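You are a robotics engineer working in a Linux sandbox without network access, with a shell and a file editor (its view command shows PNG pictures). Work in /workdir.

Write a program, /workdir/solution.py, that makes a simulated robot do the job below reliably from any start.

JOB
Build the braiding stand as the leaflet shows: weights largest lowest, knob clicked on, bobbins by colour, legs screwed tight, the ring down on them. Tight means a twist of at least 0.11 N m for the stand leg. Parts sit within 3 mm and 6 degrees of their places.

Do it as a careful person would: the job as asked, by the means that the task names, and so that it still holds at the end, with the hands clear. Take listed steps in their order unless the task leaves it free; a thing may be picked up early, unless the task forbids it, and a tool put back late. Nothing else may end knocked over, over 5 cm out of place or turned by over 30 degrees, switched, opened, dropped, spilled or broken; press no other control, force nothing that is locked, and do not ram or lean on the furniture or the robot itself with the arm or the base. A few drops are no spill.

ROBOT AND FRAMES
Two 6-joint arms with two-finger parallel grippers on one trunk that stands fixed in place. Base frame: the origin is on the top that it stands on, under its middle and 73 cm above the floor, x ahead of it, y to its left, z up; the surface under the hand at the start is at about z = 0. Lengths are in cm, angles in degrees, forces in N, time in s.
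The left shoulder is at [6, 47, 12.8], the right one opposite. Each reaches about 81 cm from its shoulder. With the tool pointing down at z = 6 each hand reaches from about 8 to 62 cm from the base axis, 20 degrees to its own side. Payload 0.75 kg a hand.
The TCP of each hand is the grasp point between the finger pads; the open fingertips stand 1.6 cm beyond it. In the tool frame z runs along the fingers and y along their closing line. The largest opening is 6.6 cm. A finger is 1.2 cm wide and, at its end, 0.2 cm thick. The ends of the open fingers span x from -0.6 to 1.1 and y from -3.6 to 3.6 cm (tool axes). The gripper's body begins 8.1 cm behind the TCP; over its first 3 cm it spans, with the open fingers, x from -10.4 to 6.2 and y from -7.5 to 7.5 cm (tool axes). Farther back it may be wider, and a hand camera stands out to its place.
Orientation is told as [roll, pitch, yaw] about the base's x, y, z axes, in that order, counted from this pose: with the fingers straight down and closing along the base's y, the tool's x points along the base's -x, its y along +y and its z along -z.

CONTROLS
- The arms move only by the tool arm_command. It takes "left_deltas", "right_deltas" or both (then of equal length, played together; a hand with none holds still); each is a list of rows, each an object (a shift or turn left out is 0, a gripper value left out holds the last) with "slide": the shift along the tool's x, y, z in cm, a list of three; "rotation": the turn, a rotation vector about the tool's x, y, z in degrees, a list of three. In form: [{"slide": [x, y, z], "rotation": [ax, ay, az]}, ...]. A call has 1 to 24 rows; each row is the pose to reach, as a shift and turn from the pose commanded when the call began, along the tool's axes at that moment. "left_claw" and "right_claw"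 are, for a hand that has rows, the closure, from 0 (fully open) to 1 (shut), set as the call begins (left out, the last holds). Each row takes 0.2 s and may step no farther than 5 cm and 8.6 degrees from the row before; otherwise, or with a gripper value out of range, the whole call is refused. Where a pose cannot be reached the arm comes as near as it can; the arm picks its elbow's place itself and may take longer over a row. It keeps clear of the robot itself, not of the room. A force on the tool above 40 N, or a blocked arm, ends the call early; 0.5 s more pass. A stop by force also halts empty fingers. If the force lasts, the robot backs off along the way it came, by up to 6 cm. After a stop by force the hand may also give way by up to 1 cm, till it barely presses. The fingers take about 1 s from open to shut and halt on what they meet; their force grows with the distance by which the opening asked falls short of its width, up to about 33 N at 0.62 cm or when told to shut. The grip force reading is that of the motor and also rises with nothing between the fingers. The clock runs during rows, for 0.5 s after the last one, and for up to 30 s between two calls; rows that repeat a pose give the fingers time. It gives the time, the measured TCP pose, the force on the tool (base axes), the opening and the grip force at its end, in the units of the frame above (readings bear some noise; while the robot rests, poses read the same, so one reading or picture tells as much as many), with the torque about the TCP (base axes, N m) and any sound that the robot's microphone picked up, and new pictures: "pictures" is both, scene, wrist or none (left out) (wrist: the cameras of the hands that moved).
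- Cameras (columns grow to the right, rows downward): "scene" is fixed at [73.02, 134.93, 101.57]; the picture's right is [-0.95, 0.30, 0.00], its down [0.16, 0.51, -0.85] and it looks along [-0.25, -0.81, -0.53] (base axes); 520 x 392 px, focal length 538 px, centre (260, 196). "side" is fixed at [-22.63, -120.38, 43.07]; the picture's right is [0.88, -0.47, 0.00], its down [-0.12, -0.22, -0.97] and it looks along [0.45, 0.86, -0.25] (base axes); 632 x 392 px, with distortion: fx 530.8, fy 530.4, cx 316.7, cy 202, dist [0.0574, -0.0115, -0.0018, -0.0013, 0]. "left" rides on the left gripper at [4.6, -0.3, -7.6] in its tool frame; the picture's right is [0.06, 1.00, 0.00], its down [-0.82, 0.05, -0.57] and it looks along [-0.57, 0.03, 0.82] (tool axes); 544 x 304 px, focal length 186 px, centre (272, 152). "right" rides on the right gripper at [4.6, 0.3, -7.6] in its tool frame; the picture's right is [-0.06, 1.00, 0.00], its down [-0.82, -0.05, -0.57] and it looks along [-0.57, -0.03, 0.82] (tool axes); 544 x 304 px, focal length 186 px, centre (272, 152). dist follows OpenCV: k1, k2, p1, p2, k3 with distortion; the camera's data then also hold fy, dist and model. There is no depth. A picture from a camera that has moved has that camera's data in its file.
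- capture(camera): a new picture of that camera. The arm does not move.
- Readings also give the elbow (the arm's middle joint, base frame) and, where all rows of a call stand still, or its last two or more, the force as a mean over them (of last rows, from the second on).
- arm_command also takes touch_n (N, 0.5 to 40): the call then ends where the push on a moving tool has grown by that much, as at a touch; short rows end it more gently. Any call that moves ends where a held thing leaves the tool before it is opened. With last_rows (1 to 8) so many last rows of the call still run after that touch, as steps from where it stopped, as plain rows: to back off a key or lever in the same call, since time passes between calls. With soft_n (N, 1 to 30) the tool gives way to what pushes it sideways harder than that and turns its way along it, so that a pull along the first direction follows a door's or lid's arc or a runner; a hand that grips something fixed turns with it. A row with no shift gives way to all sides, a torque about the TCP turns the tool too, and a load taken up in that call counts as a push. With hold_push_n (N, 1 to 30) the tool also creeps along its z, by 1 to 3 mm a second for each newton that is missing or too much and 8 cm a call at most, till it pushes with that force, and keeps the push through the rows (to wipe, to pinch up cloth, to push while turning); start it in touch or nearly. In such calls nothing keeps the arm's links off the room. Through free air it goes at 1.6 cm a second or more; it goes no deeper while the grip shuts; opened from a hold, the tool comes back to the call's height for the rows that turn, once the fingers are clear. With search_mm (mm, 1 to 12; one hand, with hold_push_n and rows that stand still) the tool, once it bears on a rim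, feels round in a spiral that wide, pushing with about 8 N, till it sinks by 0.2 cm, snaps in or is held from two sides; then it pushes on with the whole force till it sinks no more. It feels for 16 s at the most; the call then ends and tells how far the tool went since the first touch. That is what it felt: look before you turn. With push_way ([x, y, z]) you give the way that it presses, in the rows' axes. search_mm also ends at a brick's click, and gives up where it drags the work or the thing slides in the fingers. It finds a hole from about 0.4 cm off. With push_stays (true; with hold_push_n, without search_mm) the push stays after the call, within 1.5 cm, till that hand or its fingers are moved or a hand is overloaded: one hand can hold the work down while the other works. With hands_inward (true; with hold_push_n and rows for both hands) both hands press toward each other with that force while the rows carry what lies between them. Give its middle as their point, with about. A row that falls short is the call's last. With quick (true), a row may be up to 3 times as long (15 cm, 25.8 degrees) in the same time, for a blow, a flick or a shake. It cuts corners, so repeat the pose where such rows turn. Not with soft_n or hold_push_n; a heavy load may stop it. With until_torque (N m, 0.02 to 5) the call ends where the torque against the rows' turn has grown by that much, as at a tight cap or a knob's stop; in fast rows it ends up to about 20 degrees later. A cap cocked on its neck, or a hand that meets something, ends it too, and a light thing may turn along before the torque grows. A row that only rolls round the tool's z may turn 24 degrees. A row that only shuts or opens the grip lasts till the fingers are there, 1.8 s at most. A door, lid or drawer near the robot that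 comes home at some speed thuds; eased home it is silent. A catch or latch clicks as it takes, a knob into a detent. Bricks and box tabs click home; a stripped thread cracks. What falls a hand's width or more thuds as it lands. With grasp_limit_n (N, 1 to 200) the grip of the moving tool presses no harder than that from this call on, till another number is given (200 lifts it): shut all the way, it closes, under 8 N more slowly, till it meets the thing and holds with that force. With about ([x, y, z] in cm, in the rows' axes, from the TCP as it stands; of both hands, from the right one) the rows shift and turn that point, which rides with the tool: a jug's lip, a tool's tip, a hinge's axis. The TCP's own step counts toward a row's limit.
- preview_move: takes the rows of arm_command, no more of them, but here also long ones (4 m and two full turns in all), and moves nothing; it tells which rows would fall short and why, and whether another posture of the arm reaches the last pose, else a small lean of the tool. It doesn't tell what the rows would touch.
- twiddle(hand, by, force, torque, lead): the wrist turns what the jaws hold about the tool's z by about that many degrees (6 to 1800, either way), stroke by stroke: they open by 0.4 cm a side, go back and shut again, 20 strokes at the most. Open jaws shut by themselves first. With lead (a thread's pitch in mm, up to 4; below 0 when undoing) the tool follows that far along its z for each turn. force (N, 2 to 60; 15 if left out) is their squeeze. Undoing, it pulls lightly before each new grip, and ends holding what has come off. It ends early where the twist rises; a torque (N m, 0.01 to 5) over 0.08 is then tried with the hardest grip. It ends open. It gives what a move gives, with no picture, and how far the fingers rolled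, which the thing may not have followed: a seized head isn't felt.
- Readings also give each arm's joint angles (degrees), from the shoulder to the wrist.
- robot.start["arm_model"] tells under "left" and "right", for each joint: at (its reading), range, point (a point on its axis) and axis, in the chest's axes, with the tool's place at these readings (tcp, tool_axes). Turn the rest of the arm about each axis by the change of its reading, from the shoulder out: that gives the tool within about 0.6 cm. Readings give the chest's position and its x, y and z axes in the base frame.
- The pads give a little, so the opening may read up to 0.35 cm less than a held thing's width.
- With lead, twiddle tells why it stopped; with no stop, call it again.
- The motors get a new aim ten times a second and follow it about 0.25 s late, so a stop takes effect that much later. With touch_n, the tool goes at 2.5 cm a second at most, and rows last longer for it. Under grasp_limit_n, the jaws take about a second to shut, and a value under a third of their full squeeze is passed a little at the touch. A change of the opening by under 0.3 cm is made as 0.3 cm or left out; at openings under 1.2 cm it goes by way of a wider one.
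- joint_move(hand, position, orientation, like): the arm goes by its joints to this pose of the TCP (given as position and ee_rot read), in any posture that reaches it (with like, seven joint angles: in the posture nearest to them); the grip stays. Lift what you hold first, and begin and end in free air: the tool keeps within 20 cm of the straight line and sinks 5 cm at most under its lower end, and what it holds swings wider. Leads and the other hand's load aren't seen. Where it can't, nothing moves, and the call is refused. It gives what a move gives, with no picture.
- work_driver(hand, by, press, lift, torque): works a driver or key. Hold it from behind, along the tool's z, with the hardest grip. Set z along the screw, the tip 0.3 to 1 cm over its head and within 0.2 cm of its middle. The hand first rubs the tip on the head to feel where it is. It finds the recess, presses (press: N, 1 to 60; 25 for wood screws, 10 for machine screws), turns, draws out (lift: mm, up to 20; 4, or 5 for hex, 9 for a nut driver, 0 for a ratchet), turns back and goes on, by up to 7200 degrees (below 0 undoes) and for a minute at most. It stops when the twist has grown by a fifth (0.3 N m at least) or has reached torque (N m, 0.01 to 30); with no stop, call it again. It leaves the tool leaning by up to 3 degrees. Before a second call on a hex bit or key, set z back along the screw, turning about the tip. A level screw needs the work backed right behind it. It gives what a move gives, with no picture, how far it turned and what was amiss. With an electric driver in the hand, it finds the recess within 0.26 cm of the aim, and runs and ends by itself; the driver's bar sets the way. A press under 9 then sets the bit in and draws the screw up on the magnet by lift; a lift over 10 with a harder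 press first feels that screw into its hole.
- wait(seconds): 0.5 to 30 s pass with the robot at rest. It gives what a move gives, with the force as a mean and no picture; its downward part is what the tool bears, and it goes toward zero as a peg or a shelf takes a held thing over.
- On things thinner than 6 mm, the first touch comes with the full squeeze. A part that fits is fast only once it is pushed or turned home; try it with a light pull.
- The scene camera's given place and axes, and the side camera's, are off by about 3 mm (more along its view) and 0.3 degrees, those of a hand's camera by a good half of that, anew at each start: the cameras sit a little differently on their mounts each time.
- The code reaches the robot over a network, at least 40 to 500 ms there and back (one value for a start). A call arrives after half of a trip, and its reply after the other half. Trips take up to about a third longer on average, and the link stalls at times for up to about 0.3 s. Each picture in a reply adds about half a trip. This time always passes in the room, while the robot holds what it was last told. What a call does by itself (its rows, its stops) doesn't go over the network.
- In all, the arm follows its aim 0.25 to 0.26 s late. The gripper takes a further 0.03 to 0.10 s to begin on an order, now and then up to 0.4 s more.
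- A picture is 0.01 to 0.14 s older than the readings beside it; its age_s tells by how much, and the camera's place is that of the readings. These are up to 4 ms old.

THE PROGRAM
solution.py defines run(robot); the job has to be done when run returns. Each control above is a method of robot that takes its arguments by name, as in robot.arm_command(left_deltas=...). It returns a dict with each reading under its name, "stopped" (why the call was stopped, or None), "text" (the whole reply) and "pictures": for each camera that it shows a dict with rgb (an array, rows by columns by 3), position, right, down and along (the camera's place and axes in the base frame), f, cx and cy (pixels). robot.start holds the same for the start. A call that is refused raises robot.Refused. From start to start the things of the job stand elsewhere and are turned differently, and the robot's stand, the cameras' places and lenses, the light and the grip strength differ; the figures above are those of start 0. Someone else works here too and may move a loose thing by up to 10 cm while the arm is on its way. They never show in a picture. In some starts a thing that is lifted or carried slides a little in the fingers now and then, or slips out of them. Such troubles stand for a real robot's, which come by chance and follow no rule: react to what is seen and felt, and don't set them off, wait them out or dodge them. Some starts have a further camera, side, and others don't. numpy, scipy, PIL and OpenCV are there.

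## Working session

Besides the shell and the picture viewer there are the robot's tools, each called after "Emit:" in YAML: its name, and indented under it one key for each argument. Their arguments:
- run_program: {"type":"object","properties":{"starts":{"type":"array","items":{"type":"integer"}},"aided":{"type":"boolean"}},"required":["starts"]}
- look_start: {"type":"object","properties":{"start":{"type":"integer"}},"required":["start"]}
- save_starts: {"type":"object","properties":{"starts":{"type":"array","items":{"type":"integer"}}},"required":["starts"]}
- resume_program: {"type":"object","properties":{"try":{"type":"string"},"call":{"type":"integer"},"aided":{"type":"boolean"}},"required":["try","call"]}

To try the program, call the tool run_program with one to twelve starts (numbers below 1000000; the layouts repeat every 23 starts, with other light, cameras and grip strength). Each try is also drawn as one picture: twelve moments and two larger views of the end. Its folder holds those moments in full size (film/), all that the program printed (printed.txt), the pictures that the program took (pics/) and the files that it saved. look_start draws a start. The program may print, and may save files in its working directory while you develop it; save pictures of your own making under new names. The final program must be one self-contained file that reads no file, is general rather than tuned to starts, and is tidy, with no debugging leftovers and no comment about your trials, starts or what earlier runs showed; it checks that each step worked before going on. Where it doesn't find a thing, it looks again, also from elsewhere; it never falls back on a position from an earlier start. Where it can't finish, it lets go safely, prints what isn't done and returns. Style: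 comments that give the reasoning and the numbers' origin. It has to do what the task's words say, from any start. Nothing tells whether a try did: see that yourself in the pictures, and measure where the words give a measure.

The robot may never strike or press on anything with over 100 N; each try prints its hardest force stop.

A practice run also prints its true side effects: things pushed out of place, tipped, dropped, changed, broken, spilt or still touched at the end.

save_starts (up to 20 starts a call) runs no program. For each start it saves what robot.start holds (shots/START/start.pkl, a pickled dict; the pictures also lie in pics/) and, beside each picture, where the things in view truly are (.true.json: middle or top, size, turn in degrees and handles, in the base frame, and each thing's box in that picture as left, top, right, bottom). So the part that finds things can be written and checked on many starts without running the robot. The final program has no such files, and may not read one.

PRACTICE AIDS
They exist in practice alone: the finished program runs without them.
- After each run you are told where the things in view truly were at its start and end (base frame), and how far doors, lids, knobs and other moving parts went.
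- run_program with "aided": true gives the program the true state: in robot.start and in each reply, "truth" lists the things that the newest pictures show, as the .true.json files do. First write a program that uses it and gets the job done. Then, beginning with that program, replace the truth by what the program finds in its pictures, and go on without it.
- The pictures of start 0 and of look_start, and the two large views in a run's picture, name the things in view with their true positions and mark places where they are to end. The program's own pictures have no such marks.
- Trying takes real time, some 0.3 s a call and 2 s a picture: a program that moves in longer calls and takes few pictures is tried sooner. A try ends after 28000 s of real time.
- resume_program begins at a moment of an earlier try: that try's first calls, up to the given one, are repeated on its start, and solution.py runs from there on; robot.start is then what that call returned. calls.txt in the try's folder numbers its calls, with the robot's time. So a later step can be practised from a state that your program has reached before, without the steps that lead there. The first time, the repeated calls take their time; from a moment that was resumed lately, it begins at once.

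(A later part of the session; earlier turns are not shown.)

```bash
cd /workdir && cat src/f_find.py src/g_plan.py
```

```text
# ---------------------------------------------------------------- finding things from afar

def ramp(values, low, high):
    return np.clip((values - low) / (high - low), 0, 1)


def blurred(values, sigma):
    return cv2.GaussianBlur(values.astype(np.float32), (0, 0), sigma)


def clearance(places, cylinders):
    """The distance from each place to the nearest of the cylinders (x, y, radius, ...)."""
    return (cdist(places[:, :2], cylinders[:, :2]) - cylinders[:, 2]).min(1, initial=np.inf)


def peaks(score, least, apart):
    """Indices of the local maxima above a bound, the highest first."""
    top = cv2.dilate(score.astype(np.float32), np.ones((2 * apart + 1,) * 2, np.uint8))
    found = np.argwhere((score.astype(np.float32) >= top) & (score > least))
    return sorted(map(tuple, found), key=lambda at: -score[at])


def match_wood(views, height, shape, yaws, avoid=None):
    """Place and yaw at which a flat wooden shape best explains the views, and the share explained.

    shape(x, y) is 1 on the wood and negative where bare table has to show around it.
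    """
    places = grid(height)
    votes, count = np.zeros(places.shape[:2]), np.zeros(places.shape[:2])
    for view in views:
        tints, seen = view.tints(places)
        votes += seen * (2 * ramp(tints @ WOODEN, .03, .13) - 1)
        count += seen
    wood = (votes / np.maximum(count, 1)).astype(np.float32)
    if avoid is not None:
        wood[norm(places[..., :2] - avoid[:2], axis=2) < BOARD] = -1
    patch, best = grid(0, (-20, 20.1), (-20, 20.1)), (-np.inf,)
    for yaw in yaws:
        x, y, _ = np.moveaxis(patch @ rot_z(yaw), 2, 0)
        template = shape(x, y).astype(np.float32)
        score = cv2.filter2D(wood, -1, template, borderType=cv2.BORDER_CONSTANT) / abs(template).sum()
        at = np.unravel_index(score.argmax(), score.shape)
        best = max(best, (score[at], *places[at][:2], yaw))
    return np.array(best[1:]), best[0]


def board_shape(x, y):
    out = np.maximum(abs(x), abs(y)) - BOARD
    return (out < 0) - 1. * ((out > 0) & (out < 2.5))


def ring_shape(x, y):
    r = np.hypot(x, y)
    return ((r > RING_BORE) & (r < RING.radius)) - 2. * (r < RING_BORE) - 1. * ((r > RING.radius) & (r < 10))


def find_ring(views, base):
    """The ring's pose on the table, or None."""
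    place, score = match_wood(views, RING.height, ring_shape, [0], base[:3, 3])
    if score < .35:
        return None
    found = []
    for view in views:
        back = inverse(view.camera)
        spread = spread_in(back[:3, :3], (.7, .7, .2), (.2, .2, 8))
        for yaw in range(0, 90, 15):
            fit = view.fit(RING.pieces, back @ pose((*place[:2], 0), rot_z(yaw)), spread, (6, 4, 3, 2))
            found.append((fit.count * fit.share(RING_HOLES), view.camera @ fit.frame))
    worth, frame = max(found, key=lambda item: item[0])
    return frame if worth > 20 else None


def find_legs(views):
    """Places of upright legs: columns that look red-brown from foot to top in every view."""
    votes = count = 0
    for view in views:
        for height in (4, 7, 10, 13):
            tints, seen = view.tints(grid(height))
            votes, count = votes + seen * ramp(tints @ REDDER, .25, .45), count + seen
    score = blurred(votes / (count + .5), 1.2)
    return [(grid(0)[at], score[at]) for at in peaks(score, .6, 6)]


def stands_free(view, kind, place):
    """The share of bare table on a line 0.6 cm outside the part's outline."""
    back = inverse(view.camera) @ pose(place)
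    points, _ = view.outline(back, lathe([(kind.radius + .6, 0), (kind.radius + .6, kind.height)]), 2)
    pixels = view.pixels(carry(back, points))
    columns, rows = pixels[view.shows(pixels)].round().astype(int).T
    return view.bare[rows, columns].sum() / (len(rows) + 1)


def ringed_kinds(view, middle):
    """The kinds that the colour on a circle of 1.05 cm allows: there lie both label and brass."""
    tints = view.tints(lathe([(1.05, 0)], middle, 16)[None])[0][0]
    red, warm = tints @ REDDER, tints @ WARMER
    reddish = red > np.maximum(.3, .65 * warm)
    glare = tints @ BRIGHT > min(.15, np.log(240) - view.table @ BRIGHT)
    brassy = (warm > .25) | glare & (red > .02)
    for kinds, agree in (([BOBBINS['blue']], warm < -.15), ([BOBBINS['green']], (red < -.04) & (warm > -.05)),
                         ([BOBBINS['red']], reddish), (WEIGHTS + [BOBBINS['yellow']], brassy)):
        if agree.mean() > .8:
            return kinds
    return []


def suspects(view):
    """(kind, place) pairs worth a fit: a small part has a hole in a coloured ring, or is dark."""
    step, level = .2, 2.4
    eye = view.camera[:3, 3]
    places = grid(level, step=step)
    tints, seen = view.tints(places)
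    seen = (blurred(seen, .5 / step) > .97) & (norm(places - eye, axis=2) < 52)
    radius = norm(grid(0, (-1.4, 1.5), (-1.4, 1.5), step), axis=2)
    ring, core = (radius > .8) & (radius < 1.3), radius < .45
    contrast = cv2.filter2D(tints, -1, ring / ring.sum() - core / core.sum())
    holes = (peaks(np.hypot(contrast @ REDDER, contrast @ WARMER) * seen, .06, 2)
             + peaks(contrast @ BRIGHT * seen, .12, 2))
    plastic = tints @ KNOB.pieces[0].colour
    blobs = blurred(plastic, .8 / step) - blurred(plastic, 2 / step)
    found = [(at, kind, kind.height) for at in set(holes) for kind in ringed_kinds(view, places[at])]
    found += [(at, KNOB, KNOB.height / 2) for at in peaks(blobs * seen, .08, 6) if abs(tints[at] @ WARMER) < .2]
    for at, kind, height in found:
        place = (eye + (places[at] - eye) * (height - eye[2]) / (level - eye[2])) * [1, 1, 0]
        if stands_free(view, kind, place) > .5:
            yield kind, place


def fit_standing(view, kind, place, pieces, step):
    """The best of nine fits of an upright part that start `step` apart around a place."""
    back = inverse(view.camera)
    spread = spread_in(back[:3, :3], (.7, .7, .15), (.2, .2, .01))
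    reach = step * view.focal / norm(carry(back, place))
    return max((view.fit(pieces, back @ pose(place), spread, (max(reach, 2), 2, 2), start=back @ pose(place + aside))
                for aside in box((0, -step, step), (0, -step, step), (0,))), key=Fit.share)


def sightings(view):
    """(worth, kind, place) of what may be small parts in a view from afar; they may overlap."""
    back = inverse(view.camera)
    spread = spread_in(back[:3, :3], (.3, .3, .15), (.2, .2, .01))
    for kind, place in suspects(view):
        fit = (fit_standing(view, kind, place, kind.plain, .4) if kind is KNOB
               else view.fit(kind.plain, back @ pose(place), spread, (2, 2)))
        # From afar a bobbin's rings blur into each other, and even a true one shares only 0.7.
        worth = min(.9, fit.share() + .2) if kind in BOBBINS.values() else fit.share()
        if worth > .55:
            yield worth * stands_free(view, kind, place), kind, (view.camera @ fit.frame)[:3, 3]


def find_parts(views):
    """Merges the views' sightings; a part is the surer the more of the views in reach show it."""
    groups = []
    for worth, kind, place in sorted((s for view in views for s in sightings(view)), key=lambda s: -s[0]):
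        group = next((g for g in groups if g[0] is kind and norm((g[1] - place)[:2]) < .8), None)
        if group:
            group[2].append(worth)
        else:
            groups.append((kind, place, [worth]))
    found = []
    for kind, place, worths in groups:
        rim = lathe([(kind.radius + .3, kind.height)], place, 8)[None]
        chances = sum(view.colours(rim)[1].all() and norm(view.camera[:3, 3] - place) < 46 for view in views)
        found.append((np.mean(worths[:2]) * min(1, len(worths) / (chances + .5)) ** .25, kind, place))
    return sorted(found, key=lambda item: -item[0])


def find_clutter(views, known):
    """Upright cylinders (x, y, radius, top) for the leaflet and the wall, and for all small strangers.

    A spot is free where a third of the near views see bare table on it.
    """
    places, seen, bare = grid(0, step=1.), 0, 0
    for view in views:
        tints, in_view = view.tints(places)
        in_view &= norm(places - view.camera[:3, 3], axis=2) < 52
        glare = (tints + view.table).max(2) > np.log(240)       # sunlit table loses its green
        green = (blurred(tints @ GREYER, .6) < .03) & (abs(tints @ WARMER) < .15)
        seen, bare = seen + in_view, bare + (in_view & (green | glare))
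    table, x, places = bare > seen / 3, places[..., 0], places[..., :2]
    solid = (seen > 0) & ~table & (clearance(places.reshape(-1, 2), known) > 2).reshape(x.shape)
    solid = cv2.morphologyEx(np.uint8(solid), cv2.MORPH_OPEN, np.ones((2, 2), np.uint8))
    _, labels, stats, _ = cv2.connectedComponentsWithStats(cv2.dilate(solid, np.ones((3, 3), np.uint8)))
    # The leaflet hides all behind it, but leans back: it rises by less than 1.6 cm for each cm.
    large = (solid > 0) & (stats[labels, cv2.CC_STAT_AREA] > 250)
    behind = np.cumsum(np.maximum.accumulate(large, axis=0), axis=0)
    sparse = np.indices(x.shape).sum(0) % 2 == 0
    leaflet = np.dstack([places, np.ones(x.shape), np.minimum(1.6 * behind, 30)])[sparse & (behind > 0)]
    # The wall rises where the table ends, and its sill stands out by 5 cm.
    wall = [(np.percentile(x[table], 99.9) + 4.5, y, 10, 60) for y in range(-70, 60, 4)]
    strangers = [(*at, 1, 11) for at in places[sparse & (solid > 0) & (behind == 0)]]
    return np.vstack([leaflet, wall]), np.reshape(strangers, (-1, 4))


# ---------------------------------------------------------------- keeping clear and in reach

# Obstacles are upright cylinders (x, y, radius, top). These are the robot's own post and feet.
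ROBOT = [(0, 0, 5.5, 11), (-6, 0, 5, 99)] + [(6, y, r, top) for y in (-47, 47) for r, top in ((10.5, 3), (6.5, 18))]
FINGERTIPS = np.array([0, 0, TIP])
YAWS = np.arange(0, 360, 15)


def hand_points(width):
    """Points on the hand's outside in the tool's frame, from its data sheet and its own pictures."""
    finger = []
    for z in np.linspace(TIP, -7, 9):
        root = min(1, (TIP - z) / 5.9)
        finger.append(box(np.array([-1, 0, 1]) * (.6 + 2.2 * root), width / 2 + np.array([0, .2 + 2.4 * root]), (z,)))
    finger = np.vstack(finger)
    rail = box((-2.2, 2.2), np.linspace(-7.5, 7.5, 11), (-7.5,))
    camera = box((4.2, 6.2), (-1, 1), (-7.6,))
    housing = box((-11, -9, -7, -5), (-2.3, 0, 2.3), (-8.3, -12.5))
    return np.vstack([finger, finger * [1, -1, 1], rail, camera, housing, lathe([(3.5, -13), (3.5, -20)], sides=8)])


def crowding(tool, points, obstacles):
    """A cost that begins 2 cm from an obstacle and grows steeply under 0.5 cm."""
    at = carry(tool, points)
    near = obstacles[(norm(obstacles[:, :2] - tool[:2, 3], axis=1) < obstacles[:, 2] + 20)
                     & (obstacles[:, 3] > at[:, 2].min() - 2)]
    gaps = np.maximum(cdist(at[:, :2], near[:, :2]) - near[:, 2], at[:, 2:] - near[:, 3]).min(0)
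    costs = .5 * np.maximum(2 - gaps, 0) ** 2 + 30 * np.maximum(.5 - gaps, 0)
    return np.sort(costs)[-3:].sum()


def strain(arm, tool):
    """A cost for postures that work badly: a stretched elbow or a straight wrist magnify all errors."""
    if arm.margin(tool) < 2:
        return np.inf
    q = arm.readings_for(tool)
    return (max(0, 55 - q[2]) / 12) ** 2 + (max(0, 30 - q[4]) / 10) ** 2 + (q[5] / 170) ** 2


def stance_costs(arm, kind, hold, frame, rise, obstacles):
    """For each of YAWS, the cost of holding a part at a frame so turned, and of hovering over it."""
    points, costs = hand_points(kind.opening), []
    for yaw in YAWS:
        tool = frame @ pose(axes=rot_z(yaw)) @ hold
        cost = max(strain(arm, raised(tool, rise)), strain(arm, tool))
        costs.append(cost + crowding(tool, points, obstacles) if cost < np.inf else cost)
    return np.array(costs)


class Move:
    """A way to carry a part: the arm, the tool's pose in the part's frame, and that frame at the end."""

    def __init__(self, cost=np.inf, arm=None, hold=None, target=None):
        self.cost, self.arm, self.hold, self.target = cost, arm, hold, target


def best_move(arms, kind, source, target, rise, obstacles):
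    """The cheapest Move between two frames; `rise` is how far over the target the part must hover."""
    best = Move()
    # Round parts may be turned at will; the ring's holes only line up at each quarter turn.
    allowed = (YAWS[:, None] - YAWS) % 90 == 0 if kind is RING else True
    for arm in arms:
        for hold in kind.grasps:
            leaning = (np.degrees(np.arccos(min(1, -hold[2, 2]))) / 14) ** 2
            if leaning > best.cost:
                continue
            taking = stance_costs(arm, kind, hold, source, 3, obstacles)
            if taking.min() + leaning > best.cost:
                continue
            giving = stance_costs(arm, kind, hold, target, rise, obstacles)
            costs = np.where(allowed, taking[:, None] + giving + leaning, np.inf)
            i, k = np.unravel_index(costs.argmin(), costs.shape)
            if costs[i, k] < best.cost:
                best = Move(costs[i, k], arm, pose(axes=rot_z(YAWS[i])) @ hold,
                            target @ pose(axes=rot_z(YAWS[k] - YAWS[i])))
    return best


def within_reach(arm, tool, pivot):
    """Tilts a pose toward the shoulder, about a point of the tool, till the arm can reach it."""
    foot = carry(tool, pivot)
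    tilt = pose(foot, turn(-1.5 * np.cross(UP, heading(bearing(foot - arm.shoulder))))) @ pose(-foot)
    for _ in range(35):
        q = arm.readings_for(tool)
        if q[2] > 27 and q[4] < 118:
            break
        tool = tilt @ tool
    return tool


def plumb_line(arm, tool, heights):
    """Joint readings that hold the tool at these heights over a pose, as upright as reach allows."""
    pivot = arm.held[:3, 3] if arm.load else FINGERTIPS
    return [arm.readings_for(within_reach(arm, raised(tool, height), pivot)) for height in heights]


def find_route(arm, goal, obstacles, lift):
    """Joint readings that lead up by at least `lift`, across and down to a goal, clear of obstacles."""
    points = hand_points(arm.width)
    if arm.load:
        points = np.vstack([points, carry(arm.held, arm.load.points)])

    def cost(q):
        return crowding(arm.tool(q), points, obstacles) + 100 * ((q < arm.LOW - 3) | (q > arm.HIGH + 3)).any()

    def column(tool):
        stops = plumb_line(arm, tool, heights)
        return stops, np.cumsum([cost(q) for q in stops]) + .1 * heights

    heights = np.arange(0, 25, 2.)
    (up, up_costs), (down, down_costs) = column(arm.tool()), column(goal)
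    pairs = [(i, k) for i in (0, 1, 2, 3, 5, 7, 9, 12) for k in (0, 1, 2, 3, 5, 7, 9, 12) if heights[i] >= lift]
    least, route = np.inf, None
    for i, k in sorted(pairs, key=lambda pair: up_costs[pair[0]] + down_costs[pair[1]]):
        a, b = up[i], down[k]
        # Straight across in joint space, or with the waist turning first or last.
        for detour, bends in ((0, [a, b]), (1, [a, np.r_[b[0], a[1:]], b]), (1, [a, np.r_[a[0], b[1:]], b])):
            total = up_costs[i] + down_costs[k] + detour
            for first, second in zip(bends, bends[1:]):
                step = difference(arm.chain(second)[0], arm.chain(first)[0])
                count = 3 + int(norm(step[:3]) / 1.5 + abs(second - first)[5] / 10)
                for q in np.linspace(first, second, count)[1:-1]:
                    total += cost(q) if total < least else 0
            if total < least:
                least, route = total, up[1:i + 1] + bends[1:-1] + down[k::-1]
    log('  route %.1f' % least, len(route))  #D
    return route


def gaze(arm, target, distance, yaw):
    """A pose that shows a place in the middle of the strip which the fingers leave free."""
    for lean in range(0, 50, 5):
        axes = tool_axes(yaw, lean)
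        tool = pose(target - distance * axes @ rot_y(-9) @ UP - axes @ arm.lens()[:3, 3], axes)
        if arm.margin(tool) > 5:
            return tool
    return None
```

```bash
cd /workdir && cat src/h_bench.py
```

```text
# ---------------------------------------------------------------- what lies where

class Part:
    """A loose part that is thought to stand at a frame; `worth` is how sure that is."""

    def __init__(self, kind, frame, worth):
        self.kind, self.frame, self.worth = kind, frame, worth

    @property
    def place(self):
        return self.frame[:3, 3]

    def overlaps(self, other):
        return norm((self.place - other.place)[:2]) < self.kind.radius + other.kind.radius - .3


class Bench:
    """The robot's picture of the table, and the moves that keep it up to date."""

    def __init__(self, robot):
        self.left, self.right = self.arms = Arm(robot, 'left'), Arm(robot, 'right')
        self.calibration = Calibration(self.arms)
        self.loose = []             # Parts; the less sure ones may overlap others
        self.seated = []            # (kind, place in the base's frame)
        self.rack = []              # obstacles that stay when the legs have left it
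        self.room = self.strangers = np.zeros((0, 4))
        self.ceiling = 17           # the hands stay above this till the table has been surveyed
        self.parked, self.working = set(), self.left

    @property
    def base(self):
        return self.calibration.base

    @property
    def missing(self):
        return KIT[len(self.seated):]

    def obstacles(self, without=None):
        """All that a hand must keep clear of, but for the part that it is after."""
        solid = [without] if without else []
        for part in sorted(self.loose, key=lambda part: -part.worth):
            if part.worth > .55 and not any(part.overlaps(other) for other in solid):
                solid.append(part)
        rim = [rot_z(90 * k)[:2, :2] @ (BOARD - 1, along) for k in range(4) for along in np.arange(-10.5, 10, 1.5)]
        on_base = np.array([(*at, 1, BOARD_TOP) for at in rim] + [(0, 0, .4, ROD_TOP)]
                           + [(*at, .25, PIN_TOP) for at in PINS] + [(*at, .4, STUD_TOP) for at in STUDS]
                           + [(*place[:2], kind.radius, place[2] + kind.height) for kind, place in self.seated])
        on_base[:, :2] = carry(self.base, on_base[:, :3])[:, :2]
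        loose = np.reshape([(*part.place[:2], part.kind.radius, part.place[2] + part.kind.height)
                            for part in solid], (-1, 4))
        unseen = [(0, 0, 999, self.ceiling)] if self.ceiling else []
        return np.vstack([ROBOT + self.rack + unseen, on_base, loose[bool(without):], self.room,
                          self.strangers[clearance(self.strangers, loose) > 2]])

    def travel(self, arm, goal, lift=0):
        """Moves a hand to a pose; the other arm makes room first."""
        self.park(self.left if arm is self.right else self.right)
        self.parked.discard(arm)
        self.working = arm
        arm.renew_aim()
        arm.tour(find_route(arm, goal, self.obstacles(), lift))

    def park(self, arm):
        """Puts a hand high in front of its own shoulder."""
        if arm not in self.parked:
            self.working = arm
            arm.renew_aim()
            arm.tour(find_route(arm, pose(arm.shoulder + (28, 0, 16), tool_axes(0)), self.obstacles(), 2))
            self.parked.add(arm)

    def views_of(self, arm, aims, distance):
        """Pictures of the table around each (x, y, yaw) that the arm can look at."""
        views = []
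        for x, y, yaw in aims:
            tool = gaze(arm, np.array([x, y, 0.]), distance, yaw)
            if tool is not None:
                self.travel(arm, tool)
                if not arm.load:
                    arm.grip(OPEN)
                views.append(arm.look())
        return views

    def find_base(self, arm, doubt, known=True):
        """Finds the board from high up, looking first where it was last seen or in the table's middle."""
        x, y = self.base[:2, 3] if known else (30, 4)
        yaw = bearing(np.array([x, y, 0]) - arm.shoulder)
        for shift in ((0, 0), (-8, 0), (0, 12), (0, -12), (10, 0), (0, 26), (0, -26)):
            for view in self.views_of(arm, [(x + shift[0], y + shift[1], yaw)], 44):
                place, score = match_wood([view], BOARD_TOP, board_shape, range(0, 90, 3))
                log('board', place, '%.2f' % score)  #D
                if score < (.35 if known else .6):
                    continue
                if known:       # the board looks alike at each quarter turn
                    place[2] = self.calibration.state[32] + wrap(place[2] - self.calibration.state[32], 90)
                    self.calibration.loosen(doubt)
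                else:
                    self.calibration.set_base(place, doubt)
                start = inverse(view.camera) @ pose((*place[:2], 0), rot_z(place[2]))
                if self.calibration.observe(view, base_pieces(self.seated), start=start):
                    return view
        raise Failure('the base was not found')

    def calibrate(self, arm):
        """Looks at the base from the postures in which the arm will work on it."""
        centre = self.base[:3, 3]
        yaw = bearing(centre - arm.shoulder)
        views = []
        for back, height, lean, twist in ((8, 22, 0, 0), (4, 15, 0, 0), (5, 14, 0, 65), (5, 14, 0, -65), (8, 12, 30, 0)):
            tool = pose(centre - back * heading(yaw) + height * UP, tool_axes(yaw + twist, lean))
            for _ in range(30):
                if arm.margin(tool) < 5:
                    tool[:3, 3] -= heading(yaw)
                elif crowding(tool, hand_points(OPEN), self.obstacles()) > 0:
                    tool[2, 3] += 1
            self.travel(arm, tool)
            views.append(arm.look())
            self.calibration.observe(views[-1], base_pieces())
        return views

    def find_triangle(self, views):
        """Turns the base's frame so that the red triangle, 10.5 cm from the rod, lies on its -y side."""
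        redness = []
        for quarter in range(4):
            patch = carry(self.base @ pose(axes=rot_z(90 * quarter)), grid(BOARD_TOP, (-2, 2.1), (-10.9, -9.8), .2))
            steps = []
            for view in views:
                colours, seen = view.colours(patch)
                if seen.all():
                    red = (colours @ REDDER).mean(1)
                    steps.append(red[8:13].mean() - max(red[:4].mean(), red[-4:].mean()))
            redness.append(np.median(steps) if steps else 0)
        log('triangle', np.array(redness))  #D
        if max(redness) < .1:
            raise Failure('the triangle on the base was not found')
        self.calibration.state[32] += 90 * np.argmax(redness)

    def on_table(self, place):
        """False for the base, and for the leaflet with its pictures of the parts."""
        return abs(carry(inverse(self.base), place)).max() > BOARD and clearance(place[None], self.room)[0] > 0

    def forget(self, views, kinds):
        """Drops the parts of these kinds whose places the views show, as they are about to be told anew."""
        def shown(part):
            rim = lathe([(min(part.kind.radius, 2.4), part.kind.height)], part.place, 8)[None]
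            return any(view.colours(rim)[1].all() and norm(view.camera[:3, 3] - part.place) < 46 for view in views)
        self.loose = [part for part in self.loose if part.kind not in kinds or not shown(part)]

    def note_small_parts(self, views):
        self.forget(views, WEIGHTS + [KNOB] + list(BOBBINS.values()))
        for worth, kind, place in find_parts(views):
            part = Part(kind, pose(place), worth)
            again = any(other.kind is kind and other.overlaps(part) for other in self.loose)
            if worth > .4 and not again and self.on_table(place):
                self.loose.append(part)

    def note_large_parts(self, views):
        self.loose = [part for part in self.loose if part.kind not in (LEG, RING)]
        for place, worth in find_legs(views):
            if self.on_table(place):
                self.loose.append(Part(LEG, pose(place + RACK_TOP * UP), worth))
                self.rack += [(*place[:2], 2.8, RACK_TOP), (*place[:2], .4, RACK_TOP + 2.5)]
        ring = find_ring(views, self.base)
        if ring is not None:
            self.loose.append(Part(RING, pose(ring[:3, 3], rot_z(bearing(ring[:, 0]))), 1))

    def survey_left(self, distance=42):
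        return self.views_of(self.left, [(42, 28, 0), (28, 28, 0), (14, 28, 0), (20, 28, -45), (22, 36, -90),
                                         (22, 22, -90)], distance)

    def survey_right(self, distance=35):
        """Two sweeps at right angles; the strips are 0.4 of the distance wide and overlap."""
        step = distance / 3.5
        return self.views_of(self.right, [(33, y, 90) for y in np.arange(4, -50, -step)]
                             + [(x, -26, 0) for x in np.arange(58, 2, -step)], distance)

    def explore(self):
        """Calibrates both arms on the base and finds everything on the table."""
        base_views = [self.find_base(self.left, 5, known=False)]
        left_views = self.survey_left()
        self.note_large_parts(left_views)
        self.ceiling = 5        # with the legs known, only low parts are left to find
        base_views += self.calibrate(self.left)
        base_views += [self.find_base(self.right, .05)] + self.calibrate(self.right)
        self.find_triangle(base_views + left_views)
        self.ceiling = 17
        views = self.survey_right()
        self.rack = []
        self.note_large_parts(left_views)       # once more, with the finished calibration
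        self.note_small_parts(views + left_views)
        self.ceiling = None
        known = np.vstack([self.obstacles(), (*self.base[:2, 3], BOARD, 0)])
        self.room, self.strangers = find_clutter(views + left_views, known)
        self.loose = [part for part in self.loose if self.on_table(part.place)]
        show_world(self)  #D

    def search_for(self, kind, near, effort):
        """Looks for a part again: around where it was, then all over the table, then from nearer."""
        if kind in (LEG, RING):
            self.note_large_parts(self.survey_left(42 - 3 * min(effort, 2)))
        elif effort == 0 and near is not None:
            arm = min(self.arms, key=lambda arm: norm(near - arm.shoulder))
            yaw = bearing(near - arm.shoulder)
            self.note_small_parts(self.views_of(
                arm, [(*(near + along * heading(yaw))[:2], yaw + twist) for along, twist in ((-8, 0), (0, 50), (6, 0))], 32))
        else:
            self.note_small_parts(self.survey_right(35 if effort < 2 else 26) + (self.survey_left() if effort > 1 else []))
        show_world(self)  #D
```

```bash
cd /workdir && cat src/i_build.py
```

```text
# ---------------------------------------------------------------- building

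class Builder(Bench):
    """Carries out the leaflet's steps, and checks each."""

    # ---- taking a part

    def look_closely(self, view, part):
        """The part as a close view shows it, or None. Whatever else lies there is noted instead."""
        kind, back = part.kind, inverse(view.camera)
        if kind is RING:
            spread = spread_in(back[:3, :3], (1, 1, .2), (.2, .2, 4))
            fits = [(kind, view.fit(kind.pieces, back @ part.frame, spread, (12, 8, 5, 3, 2, 2)))]
        elif kind is LEG:
            fits = [(kind, fit_standing(view, kind, part.place, kind.pieces, .6))]
        else:
            fits, tried = [], []
            for other, place in suspects(view):
                near = norm((place - part.place)[:2])
                if (near < 2.5 and other in self.missing or other is kind and near < 12) and not any(
                        other is k and norm(place - p) < .6 for k, p in tried):
                    tried.append((other, place))
                    fits.append((other, fit_standing(view, other, place, other.pieces, .25)))
        self.loose.remove(part)
        found = []
        for other, fit in sorted(fits, key=lambda item: -item[1].merit()):
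            frame = view.camera @ fit.frame
            seen = Part(other, pose(frame[:3, 3], rot_z(bearing(frame[:, 0]))), 1 + fit.share())
            log('  close', other.name, '%.2f' % fit.share(), fit.count, seen.place)  #D
            if fit.share() > (.66 if other in WEIGHTS + [KNOB] else .5) and not any(seen.overlaps(p) for p in found):
                self.loose = [p for p in self.loose if not p.overlaps(seen)] + [seen]
                found.append(seen)
        shot(view, 'pre', *[(back @ p.frame, p.kind.pieces) for p in found])  #D
        return min((p for p in found if p.kind is kind), key=lambda p: norm(p.place - part.place), default=None)

    def take(self, part, move):
        """Picks a part up as planned; returns False if it was not where the plan had it."""
        arm, kind, tool = move.arm, part.kind, part.frame @ move.hold
        over = part.place[2] + kind.height + 3 + TIP - tool[2, 3]
        self.travel(arm, raised(tool, over))
        arm.grip(OPEN)
        seen = self.look_closely(arm.look(), part)
        if seen is None or norm((seen.place - part.place)[:2]) > 1.2:
            return False
        twist = wrap(bearing(seen.frame[:, 0]) - bearing(part.frame[:, 0]), 90) if kind is RING else 0
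        frame = pose(seen.place, rot_z(twist + bearing(part.frame[:, 0])))
        tool = frame @ move.hold
        arm.grip(kind.opening)
        arm.tour(plumb_line(arm, tool, np.linspace(over - 1, .7, 4)), 2.)
        pinch = np.array([0, 0, 1.])
        arm.poise(tool, pinch, .5, .12)
        arm.sink(pinch, carry(tool, pinch)[2] + .15)
        arm.relax()
        # The fingers centre the part and square it with their faces; along these it stays as it is.
        offset = difference(inverse(arm.tool()) @ frame, inverse(move.hold))
        held = displaced(inverse(move.hold), offset * [1, 0, 1, 0, 1, kind is RING])
        arm.grip(0)
        self.loose.remove(seen)
        log(' grip %.2f' % arm.width, difference(held, inverse(move.hold)))  #D
        if not -.65 < arm.width - kind.width < .25:     # the pads give, and a bobbin's thread more
            arm.grip(kind.opening)
            return False
        arm.load, arm.held = kind, held
        arm.tour(plumb_line(arm, arm.tool(), (1, 2, 3, 4)), 1.5, free=False)
        return True

    def look_at_load(self, arm):
        """Measures how the part now sits in the fingers, and tells whether the base is in its place."""
        kind, view, back = arm.load, arm.look(), inverse(arm.lens())
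        if arm.has_lost_load():
            raise Failure(f'the {kind.name} has left the fingers')
        guess, axes = back @ arm.held, back[:3, :3]
        # It can slide and swing between the pads, but hardly move along their closing line.
        pinch = carry(back, (0, 0, 1 if kind.height < 3 else 0))
        lever = np.eye(6)
        lever[:3, 3:] = np.radians(np.cross(np.eye(3), guess[:3, 3] - pinch)).T
        for slide, swing in ((.25, 2), (.6, 7)):
            spread = lever @ spread_in(axes, (slide, .08, slide), (1, swing, 2 if kind is RING else .01)) @ lever.T
            starts = [lever @ np.r_[axes @ (x, 0, z), axes @ (0, angle, 0)]
                      for x in (0, -slide, slide) for z in (0, -slide, slide)
                      for angle in ((0,) if swing < 5 else (0, -swing, swing))]
            fit = max((view.fit(kind.pieces, guess, spread, (6, 4, 3, 2, 2), view.fingers, displaced(guess, start))
                       for start in starts), key=Fit.share)
            log('  load %.2f %d' % (fit.share(), fit.count), difference(arm.lens() @ fit.frame, arm.held), arm.width)  #D
            if fit.share() > .72:
                break
        if fit.share() > .45:
            arm.held = arm.lens() @ fit.frame
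        view.paint(view.hidden, carry(back @ arm.held, kind.points), 5)
        seen = self.calibration.observe(view, base_pieces(self.seated))
        shot(view, 'load', (fit.frame, kind.pieces), (self.calibration.seen_from(view, self.calibration.state), base_pieces(self.seated)))  #D
        return seen

    @staticmethod
    def tool_for(arm, frame):
        """The tool's pose that brings the held part to a frame."""
        return frame @ inverse(arm.held)

    def let_go(self, arm):
        """Opens without pressing on anything, and rises clear of the part."""
        kind, top = arm.load, carry(arm.tool() @ arm.held, (0, 0, arm.load.height))[2]
        arm.relax()
        arm.load = None
        arm.grip(kind.opening)
        over = top + 1.5 - carry(arm.tool(), FINGERTIPS)[2]
        arm.tour(plumb_line(arm, arm.tool(), np.linspace(0, over, 5)[1:]), 2.)

    # ---- putting it on the table

    def free_places(self, kind):
        """Places on the table with room for a part and the fingers around it."""
        places = grid(0, (8, 50), (-40, 40), 2.).reshape(-1, 3)
        return [at for at in places[clearance(places, self.obstacles()) > kind.radius + 2.2] if self.on_table(at)]

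    def put_down(self, arm, frame):
        kind, foot = arm.load, arm.held[:3, 3]
        self.travel(arm, self.tool_for(arm, raised(frame, 3)))
        self.look_at_load(arm)
        arm.straight(self.tool_for(arm, raised(frame, .6)))
        arm.sink(foot, -.5)
        frame = arm.tool() @ arm.held
        self.loose.append(Part(kind, pose(frame[:3, 3], rot_z(bearing(frame[:, 0]))), 1))
        self.let_go(arm)

    def relay(self, part, target, rise):
        """The best Move to a place on the table from which the other arm can go on, costed with both."""
        def detour(place):
            spans = [norm((place - arm.shoulder)[:2]) for arm in self.arms]
            return max(50, *spans) + .05 * norm(place - part.place)

        best, obstacles = Move(), self.obstacles(part)
        for place in sorted(self.free_places(part.kind), key=detour)[:6]:
            first = best_move(self.arms, part.kind, part.frame, pose(place), 1, obstacles)
            first.cost += 3 + best_move(self.arms, part.kind, pose(place), target, rise, obstacles).cost
            best = min(best, first, key=lambda move: move.cost)
        return best

    # ---- putting it on its peg

    def thread(self, arm, seat, top, yaw):
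        """Lowers the held part over its peg; `seat` is in the base's frame, `top` the peg's height.

        The base stands loose and would be dragged along by a part that feels around on the peg.
        So the part comes straight down, and if it lands on the peg it lifts and tries anew where
        the hole is most likely to be, given the places at which it was not.
        """
        def frame(height, aside=(0, 0)):
            return self.base @ pose((*seat[:2] + aside, height), rot_z(yaw))

        kind = arm.load
        self.travel(arm, self.tool_for(arm, frame(top + 2)))
        self.look_at_load(arm)
        arm.straight(self.tool_for(arm, frame(top + .8)))
        # The pictures place part and peg to about 0.1 cm, and the chamfers catch about 0.13 cm.
        spots = grid(0, (-.48, .5), (-.48, .5), .04).reshape(-1, 3)[:, :2]
        belief = 1 / (1 + (norm(spots, axis=1) / .2) ** 2) ** 3
        catch = np.exp(-(cdist(spots, spots) / .16) ** 2)
        for _ in range(14):
            # The ring hides the base; it goes by the view that was taken just before it was lifted.
            if not self.look_at_load(arm) and kind is not RING:
                raise Failure('the base is not where it was')
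            foot, aside = arm.held[:3, 3], spots[np.argmax(catch @ belief)]
            arm.poise(self.tool_for(arm, frame(top, aside)), foot, .6, .05)
            arm.nudge(top - .1 - arm.slopes_at(foot)[0][2])
            entered = arm.sink(foot, top - .7)
            landed = carry(inverse(self.base) @ arm.tool(), foot) - (*seat[:2], top)
            log(' peck', aside, entered, landed)  #D
            if entered:
                return
            belief *= 1 - .85 * np.exp(-(norm(spots - landed[:2], axis=1) / .14) ** 4)
            self.calibration.loosen(.03)
            arm.nudge(top + .7 - arm.slopes_at(foot)[0][2])
        raise Failure(f'the {kind.name} does not go onto its peg')

    def mount(self, arm, seat, top, yaw):
        """Threads the held part on, lowers it to its seat and lets go once a picture shows it there."""
        kind, arm.heard = arm.load, ''
        self.thread(arm, seat, top, yaw)
        # A leg rests on its thread, 0.4 cm up, till it is screwed down.
        foot, rest = arm.held[:3, 3], seat[2] + (.4 if kind is LEG else 0)
        if arm.slopes_at(foot)[0][2] > rest + 1:
            frame = arm.tool() @ arm.held
            frame[:3, 3] = carry(self.base, (*seat[:2], rest + .3))
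            arm.straight(self.tool_for(arm, frame), .8, free=False)
        arm.sink(foot, rest + (-.3 if kind in (KNOB, LEG, RING) else .15))
        self.calibration.loosen(.2)
        if kind is KNOB:
            arm.press(32)
        else:
            arm.relax()
            self.look_at_load(arm)
            miss = carry(inverse(self.base) @ arm.tool(), arm.held[:3, 3]) - (*seat[:2], rest)
            log(' seat', miss, arm.heard)  #D
            if norm(miss[:2]) > .5 or miss[2] > .55:
                raise Failure(f'the {kind.name} does not reach its seat')
        self.seated.append((kind, seat))
        self.let_go(arm)

    def push(self, place, width, force):
        """Presses on a place with the fingertips so far apart; tells how far above it they stayed."""
        arm = self.working
        axes = tool_axes(bearing(place - arm.shoulder))
        tool = within_reach(arm, pose(place - TIP * axes[:, 2], axes), FINGERTIPS)
        self.travel(arm, raised(tool, 3))
        arm.grip(width)
        arm.straight(raised(tool, 1.2))
        arm.poise(tool, FINGERTIPS, 1, .1)
        arm.sink(FINGERTIPS, place[2] - 1)
        arm.press(force)
        arm.relax()
        height = carry(arm.tool(), box((-.6, .6), (0,), (TIP,)))[:, 2].min()
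        arm.tour(plumb_line(arm, arm.tool(), (1, 2, 3)), 2.)
        self.calibration.loosen(.2)
        log(' push %.2f' % (height - place[2]), arm.heard)  #D
        return height - place[2]

    def click_knob(self):
        """A weak grip slides on the knob before the catch takes; then the shut fingertips press it."""
        if 'snap' not in self.working.heard:
            kind, seat = self.seated[-1]
            self.push(carry(self.base, seat + kind.height * UP), 0, 32)
        if 'snap' not in self.working.heard:
            raise Failure('the knob was not heard to click')

    def settle_ring(self):
        """Presses on both sides of the bore: where the ring's middle is down, all of it is."""
        kind, seat = self.seated[-1]
        if self.push(carry(self.base, seat + kind.height * UP), OPEN, 14) > .3:
            raise Failure('the ring does not go down on the legs')

    def credit(self, part):
        """How sure a part is; less so if the same spot looks more like something else."""
        rival = any(other.worth > part.worth and other.overlaps(part) for other in self.loose)
        return min(part.worth, .8) - .12 * rival

    def choose(self, kind, seat, top, near):
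        """A part of this kind, looked for if need be, a Move for it, and whether that ends at the seat."""
        effort = 0
        while True:
            parts = [part for part in self.loose if part.kind is kind]
            surest = max(map(self.credit, parts), default=0)
            if surest < .6 - .05 * effort:
                if effort == 4:
                    raise GivenUp(f'the {kind.name} was not found within reach')
                self.search_for(kind, near, effort)
                effort += 1
                continue
            target, rise = self.base @ pose(seat), top + .8 - seat[2]
            part, move = min(((part, best_move(self.arms, kind, part.frame, target, rise, self.obstacles(part)))
                              for part in parts if self.credit(part) > surest - .08), key=lambda pair: pair[1].cost)
            relay = self.relay(part, target, rise) if move.cost > 6 and kind is not LEG else move
            log(' move %.1f relay %.1f' % (move.cost, relay.cost), part.place)  #D
            if min(move.cost, relay.cost) < np.inf:
                return (part, move, True) if move.cost <= relay.cost else (part, relay, False)
            self.loose.remove(part)

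    def install(self, kind, seat, top):
        """Finds a part of this kind and mounts it, by way of the table where no one arm reaches both."""
        seat, near, move, trouble = np.array(seat, float), None, None, f'the {kind.name} could not be picked up'
        log('INSTALL', kind.name, seat)  #D
        for _ in range(10):
            try:
                if not (move and move.arm.load):
                    part, move, direct = self.choose(kind, seat, top, near)
                    log('  %s lean %.0f' % (move.arm.side, np.degrees(np.arccos(min(1, -move.hold[2, 2])))), move.arm.readings_for(part.frame @ move.hold), move.arm.readings_for(move.target @ move.hold))  #D
                    near, yaw = part.place.copy(), bearing((inverse(self.base) @ move.target)[:, 0])
                    if kind is RING:
                        self.look_at_stand(move.arm, move.target @ move.hold)
                    if not self.take(part, move):
                        continue
                if direct:
                    return self.mount(move.arm, seat, top, yaw)
                self.put_down(move.arm, move.target)
            except Failure as failure:
                log('FAILURE', failure)  #D
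                trouble = str(failure)
                self.recover()
        raise GivenUp(trouble)

    def look_at_stand(self, arm, tool):
        """Calibrates an arm on the base from just over a pose, so that it can go there blind."""
        self.travel(arm, raised(tool, 4))
        arm.grip(OPEN)
        view = arm.look()
        seen = self.calibration.observe(view, base_pieces(self.seated))
        shot(view, 'stand', (self.calibration.seen_from(view, self.calibration.state), base_pieces(self.seated)))  #D
        if not seen:
            raise Failure('the base is not where it was')

    def recover(self):
        """Lifts the working hand clear after a mishap, and finds the base anew."""
        arm = self.working
        with suppress(Failure):
            if arm.load and arm.has_lost_load():
                arm.load = None
            if not arm.load:
                arm.grip(arm.width + 1.6)
            arm.tour(plumb_line(arm, arm.tool(), (2, 4, 6)), 1.5, free=False)
            self.find_base(arm, 2)

    # ---- screwing a leg tight

    def screw(self, at):
        """Screws a leg down by strokes of the tool's roll, with the hand upright over it."""
        def upright(arm):
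            """The grip's pose: so low that the rail clears the legs' tops by 2 cm, which spares reach."""
            place = carry(self.base, (*at, 11.5))
            return pose(place, tool_axes(bearing(place - arm.shoulder) + 150))

        def twist():
            arm.send([arm.aim + 2.5 * roll, arm.aim + 5 * roll])
            return abs(np.dot(arm.reply[arm.side + '_torque'], arm.tool()[:3, 2]))

        arm, roll = min(self.arms, key=lambda arm: strain(arm, upright(arm))), np.eye(6)[5]
        log('TIGHTEN', arm.side, arm.readings_for(upright(arm)))  #D
        self.travel(arm, raised(upright(arm), 8.5))
        arm.grip(4.6)
        arm.tour(plumb_line(arm, upright(arm), (6, 4, 2, .3)), 2.)
        for _ in range(8):      # the thread has 3.2 turns, a stroke 0.8
            arm.renew_aim()
            view = arm.look()
            seen = self.calibration.observe(view, base_pieces(self.seated))
            shot(view, 'screw', (self.calibration.seen_from(view, self.calibration.state), base_pieces(self.seated)))  #D
            arm.poise(upright(arm), np.zeros(3), 0, .08)
            arm.grip(0)
            if abs(arm.width - LEG.width) > .5:
                raise Failure('the leg is not between the fingers')
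            arm.send([arm.aim + 290 * roll], until_torque=.09)
            log('  stroke', bool(arm.reply['stopped']), arm.q, carry(inverse(self.base) @ arm.tool(), np.zeros(3)) - (*at, 0), arm.width)  #D
            # The reading scatters by 0.04 N m, so take the mean of four. The pads slip at about
            # 0.2 N m, which keeps the thread from being stripped.
            twists = [twist() for _ in range(4)] if arm.reply['stopped'] else [0]
            if len(twists) > 1: log('   twist', np.array(twists), '%.1f' % (arm.aim[5] - arm.q[5]), arm.heard)  #D
            arm.relax()
            arm.grip(3.8)
            self.calibration.loosen(.15)
            if np.mean(twists) >= .14:
                arm.tour(plumb_line(arm, arm.tool(), (2, 4, 6, 8.5)), 2.)
                return
            arm.send([arm.aim + (-150 - arm.q[5]) * roll])
        raise Failure('a leg does not get tight')

    def persist(self, step, *arguments):
        """Tries a step up to three times."""
        for _ in range(3):
            try:
                return step(*arguments)
            except Failure as failure:
                log('FAILURE', failure)  #D
                trouble = str(failure)
                self.recover()
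        raise GivenUp(trouble)

    # ---- the leaflet

    def farthest_first(self, places, arm):
        return sorted(places, key=lambda at: -norm(carry(self.base, (*at, 0)) - arm.shoulder))

    def check(self, step):
        """A last press that is not borne out is reported, but is no reason to leave the rest undone."""
        try:
            self.persist(step)
        except GivenUp as trouble:
            print('Not done:', trouble)

    def build(self):
        self.persist(self.explore)
        height = BOARD_TOP
        for kind in WEIGHTS + [KNOB]:
            if 'w' in SKIP: break  #D
            self.install(kind, (0, 0, height), ROD_TOP)
            height += kind.height
        self.check(self.click_knob)
        for colour, kind in BOBBINS.items():
            if 'b' in SKIP: break  #D
            pins = [at for at, wanted in zip(PINS, PIN_COLOURS) if wanted == colour]
            for at in self.farthest_first(pins, self.right):
                self.install(kind, (*at, BOARD_TOP), PIN_TOP)
        if 'l' in SKIP: return  #D
        # The far legs come first, while no others stand in the way of the leaning hand.
        for at in self.farthest_first(STUDS, self.left):
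            self.install(LEG, (*at, BOARD_TOP), STUD_TOP)
            self.persist(self.screw, at)
        self.install(RING, (0, 0, BOARD_TOP + LEG_SHOULDER), BOARD_TOP + LEG.height)
        self.check(self.settle_ring)

    def withdraw(self, arm):
        """Stands what the hand still holds on the nearest free spot in its reach, and parks it."""
        if arm.load and not arm.has_lost_load():
            frame = arm.tool() @ arm.held
            spots = [pose(at, rot_z(bearing(frame[:, 0]))) for at in self.free_places(arm.load)]
            costs = [norm(spot - frame) + 5 * strain(arm, self.tool_for(arm, spot)) for spot in spots]
            if spots:
                self.put_down(arm, spots[np.argmin(costs)])
        self.park(arm)


def run(robot):
    builder = Builder(robot)
    try:
        builder.build()
    except (Failure, GivenUp, robot.Refused) as trouble:
        print('Not done:', trouble)
        print('Not mounted:', ', '.join(kind.name for kind in builder.missing) or 'nothing')
    for arm in sorted(builder.arms, key=lambda arm: arm is not builder.working):
        with suppress(Failure, robot.Refused):
            builder.withdraw(arm)
```

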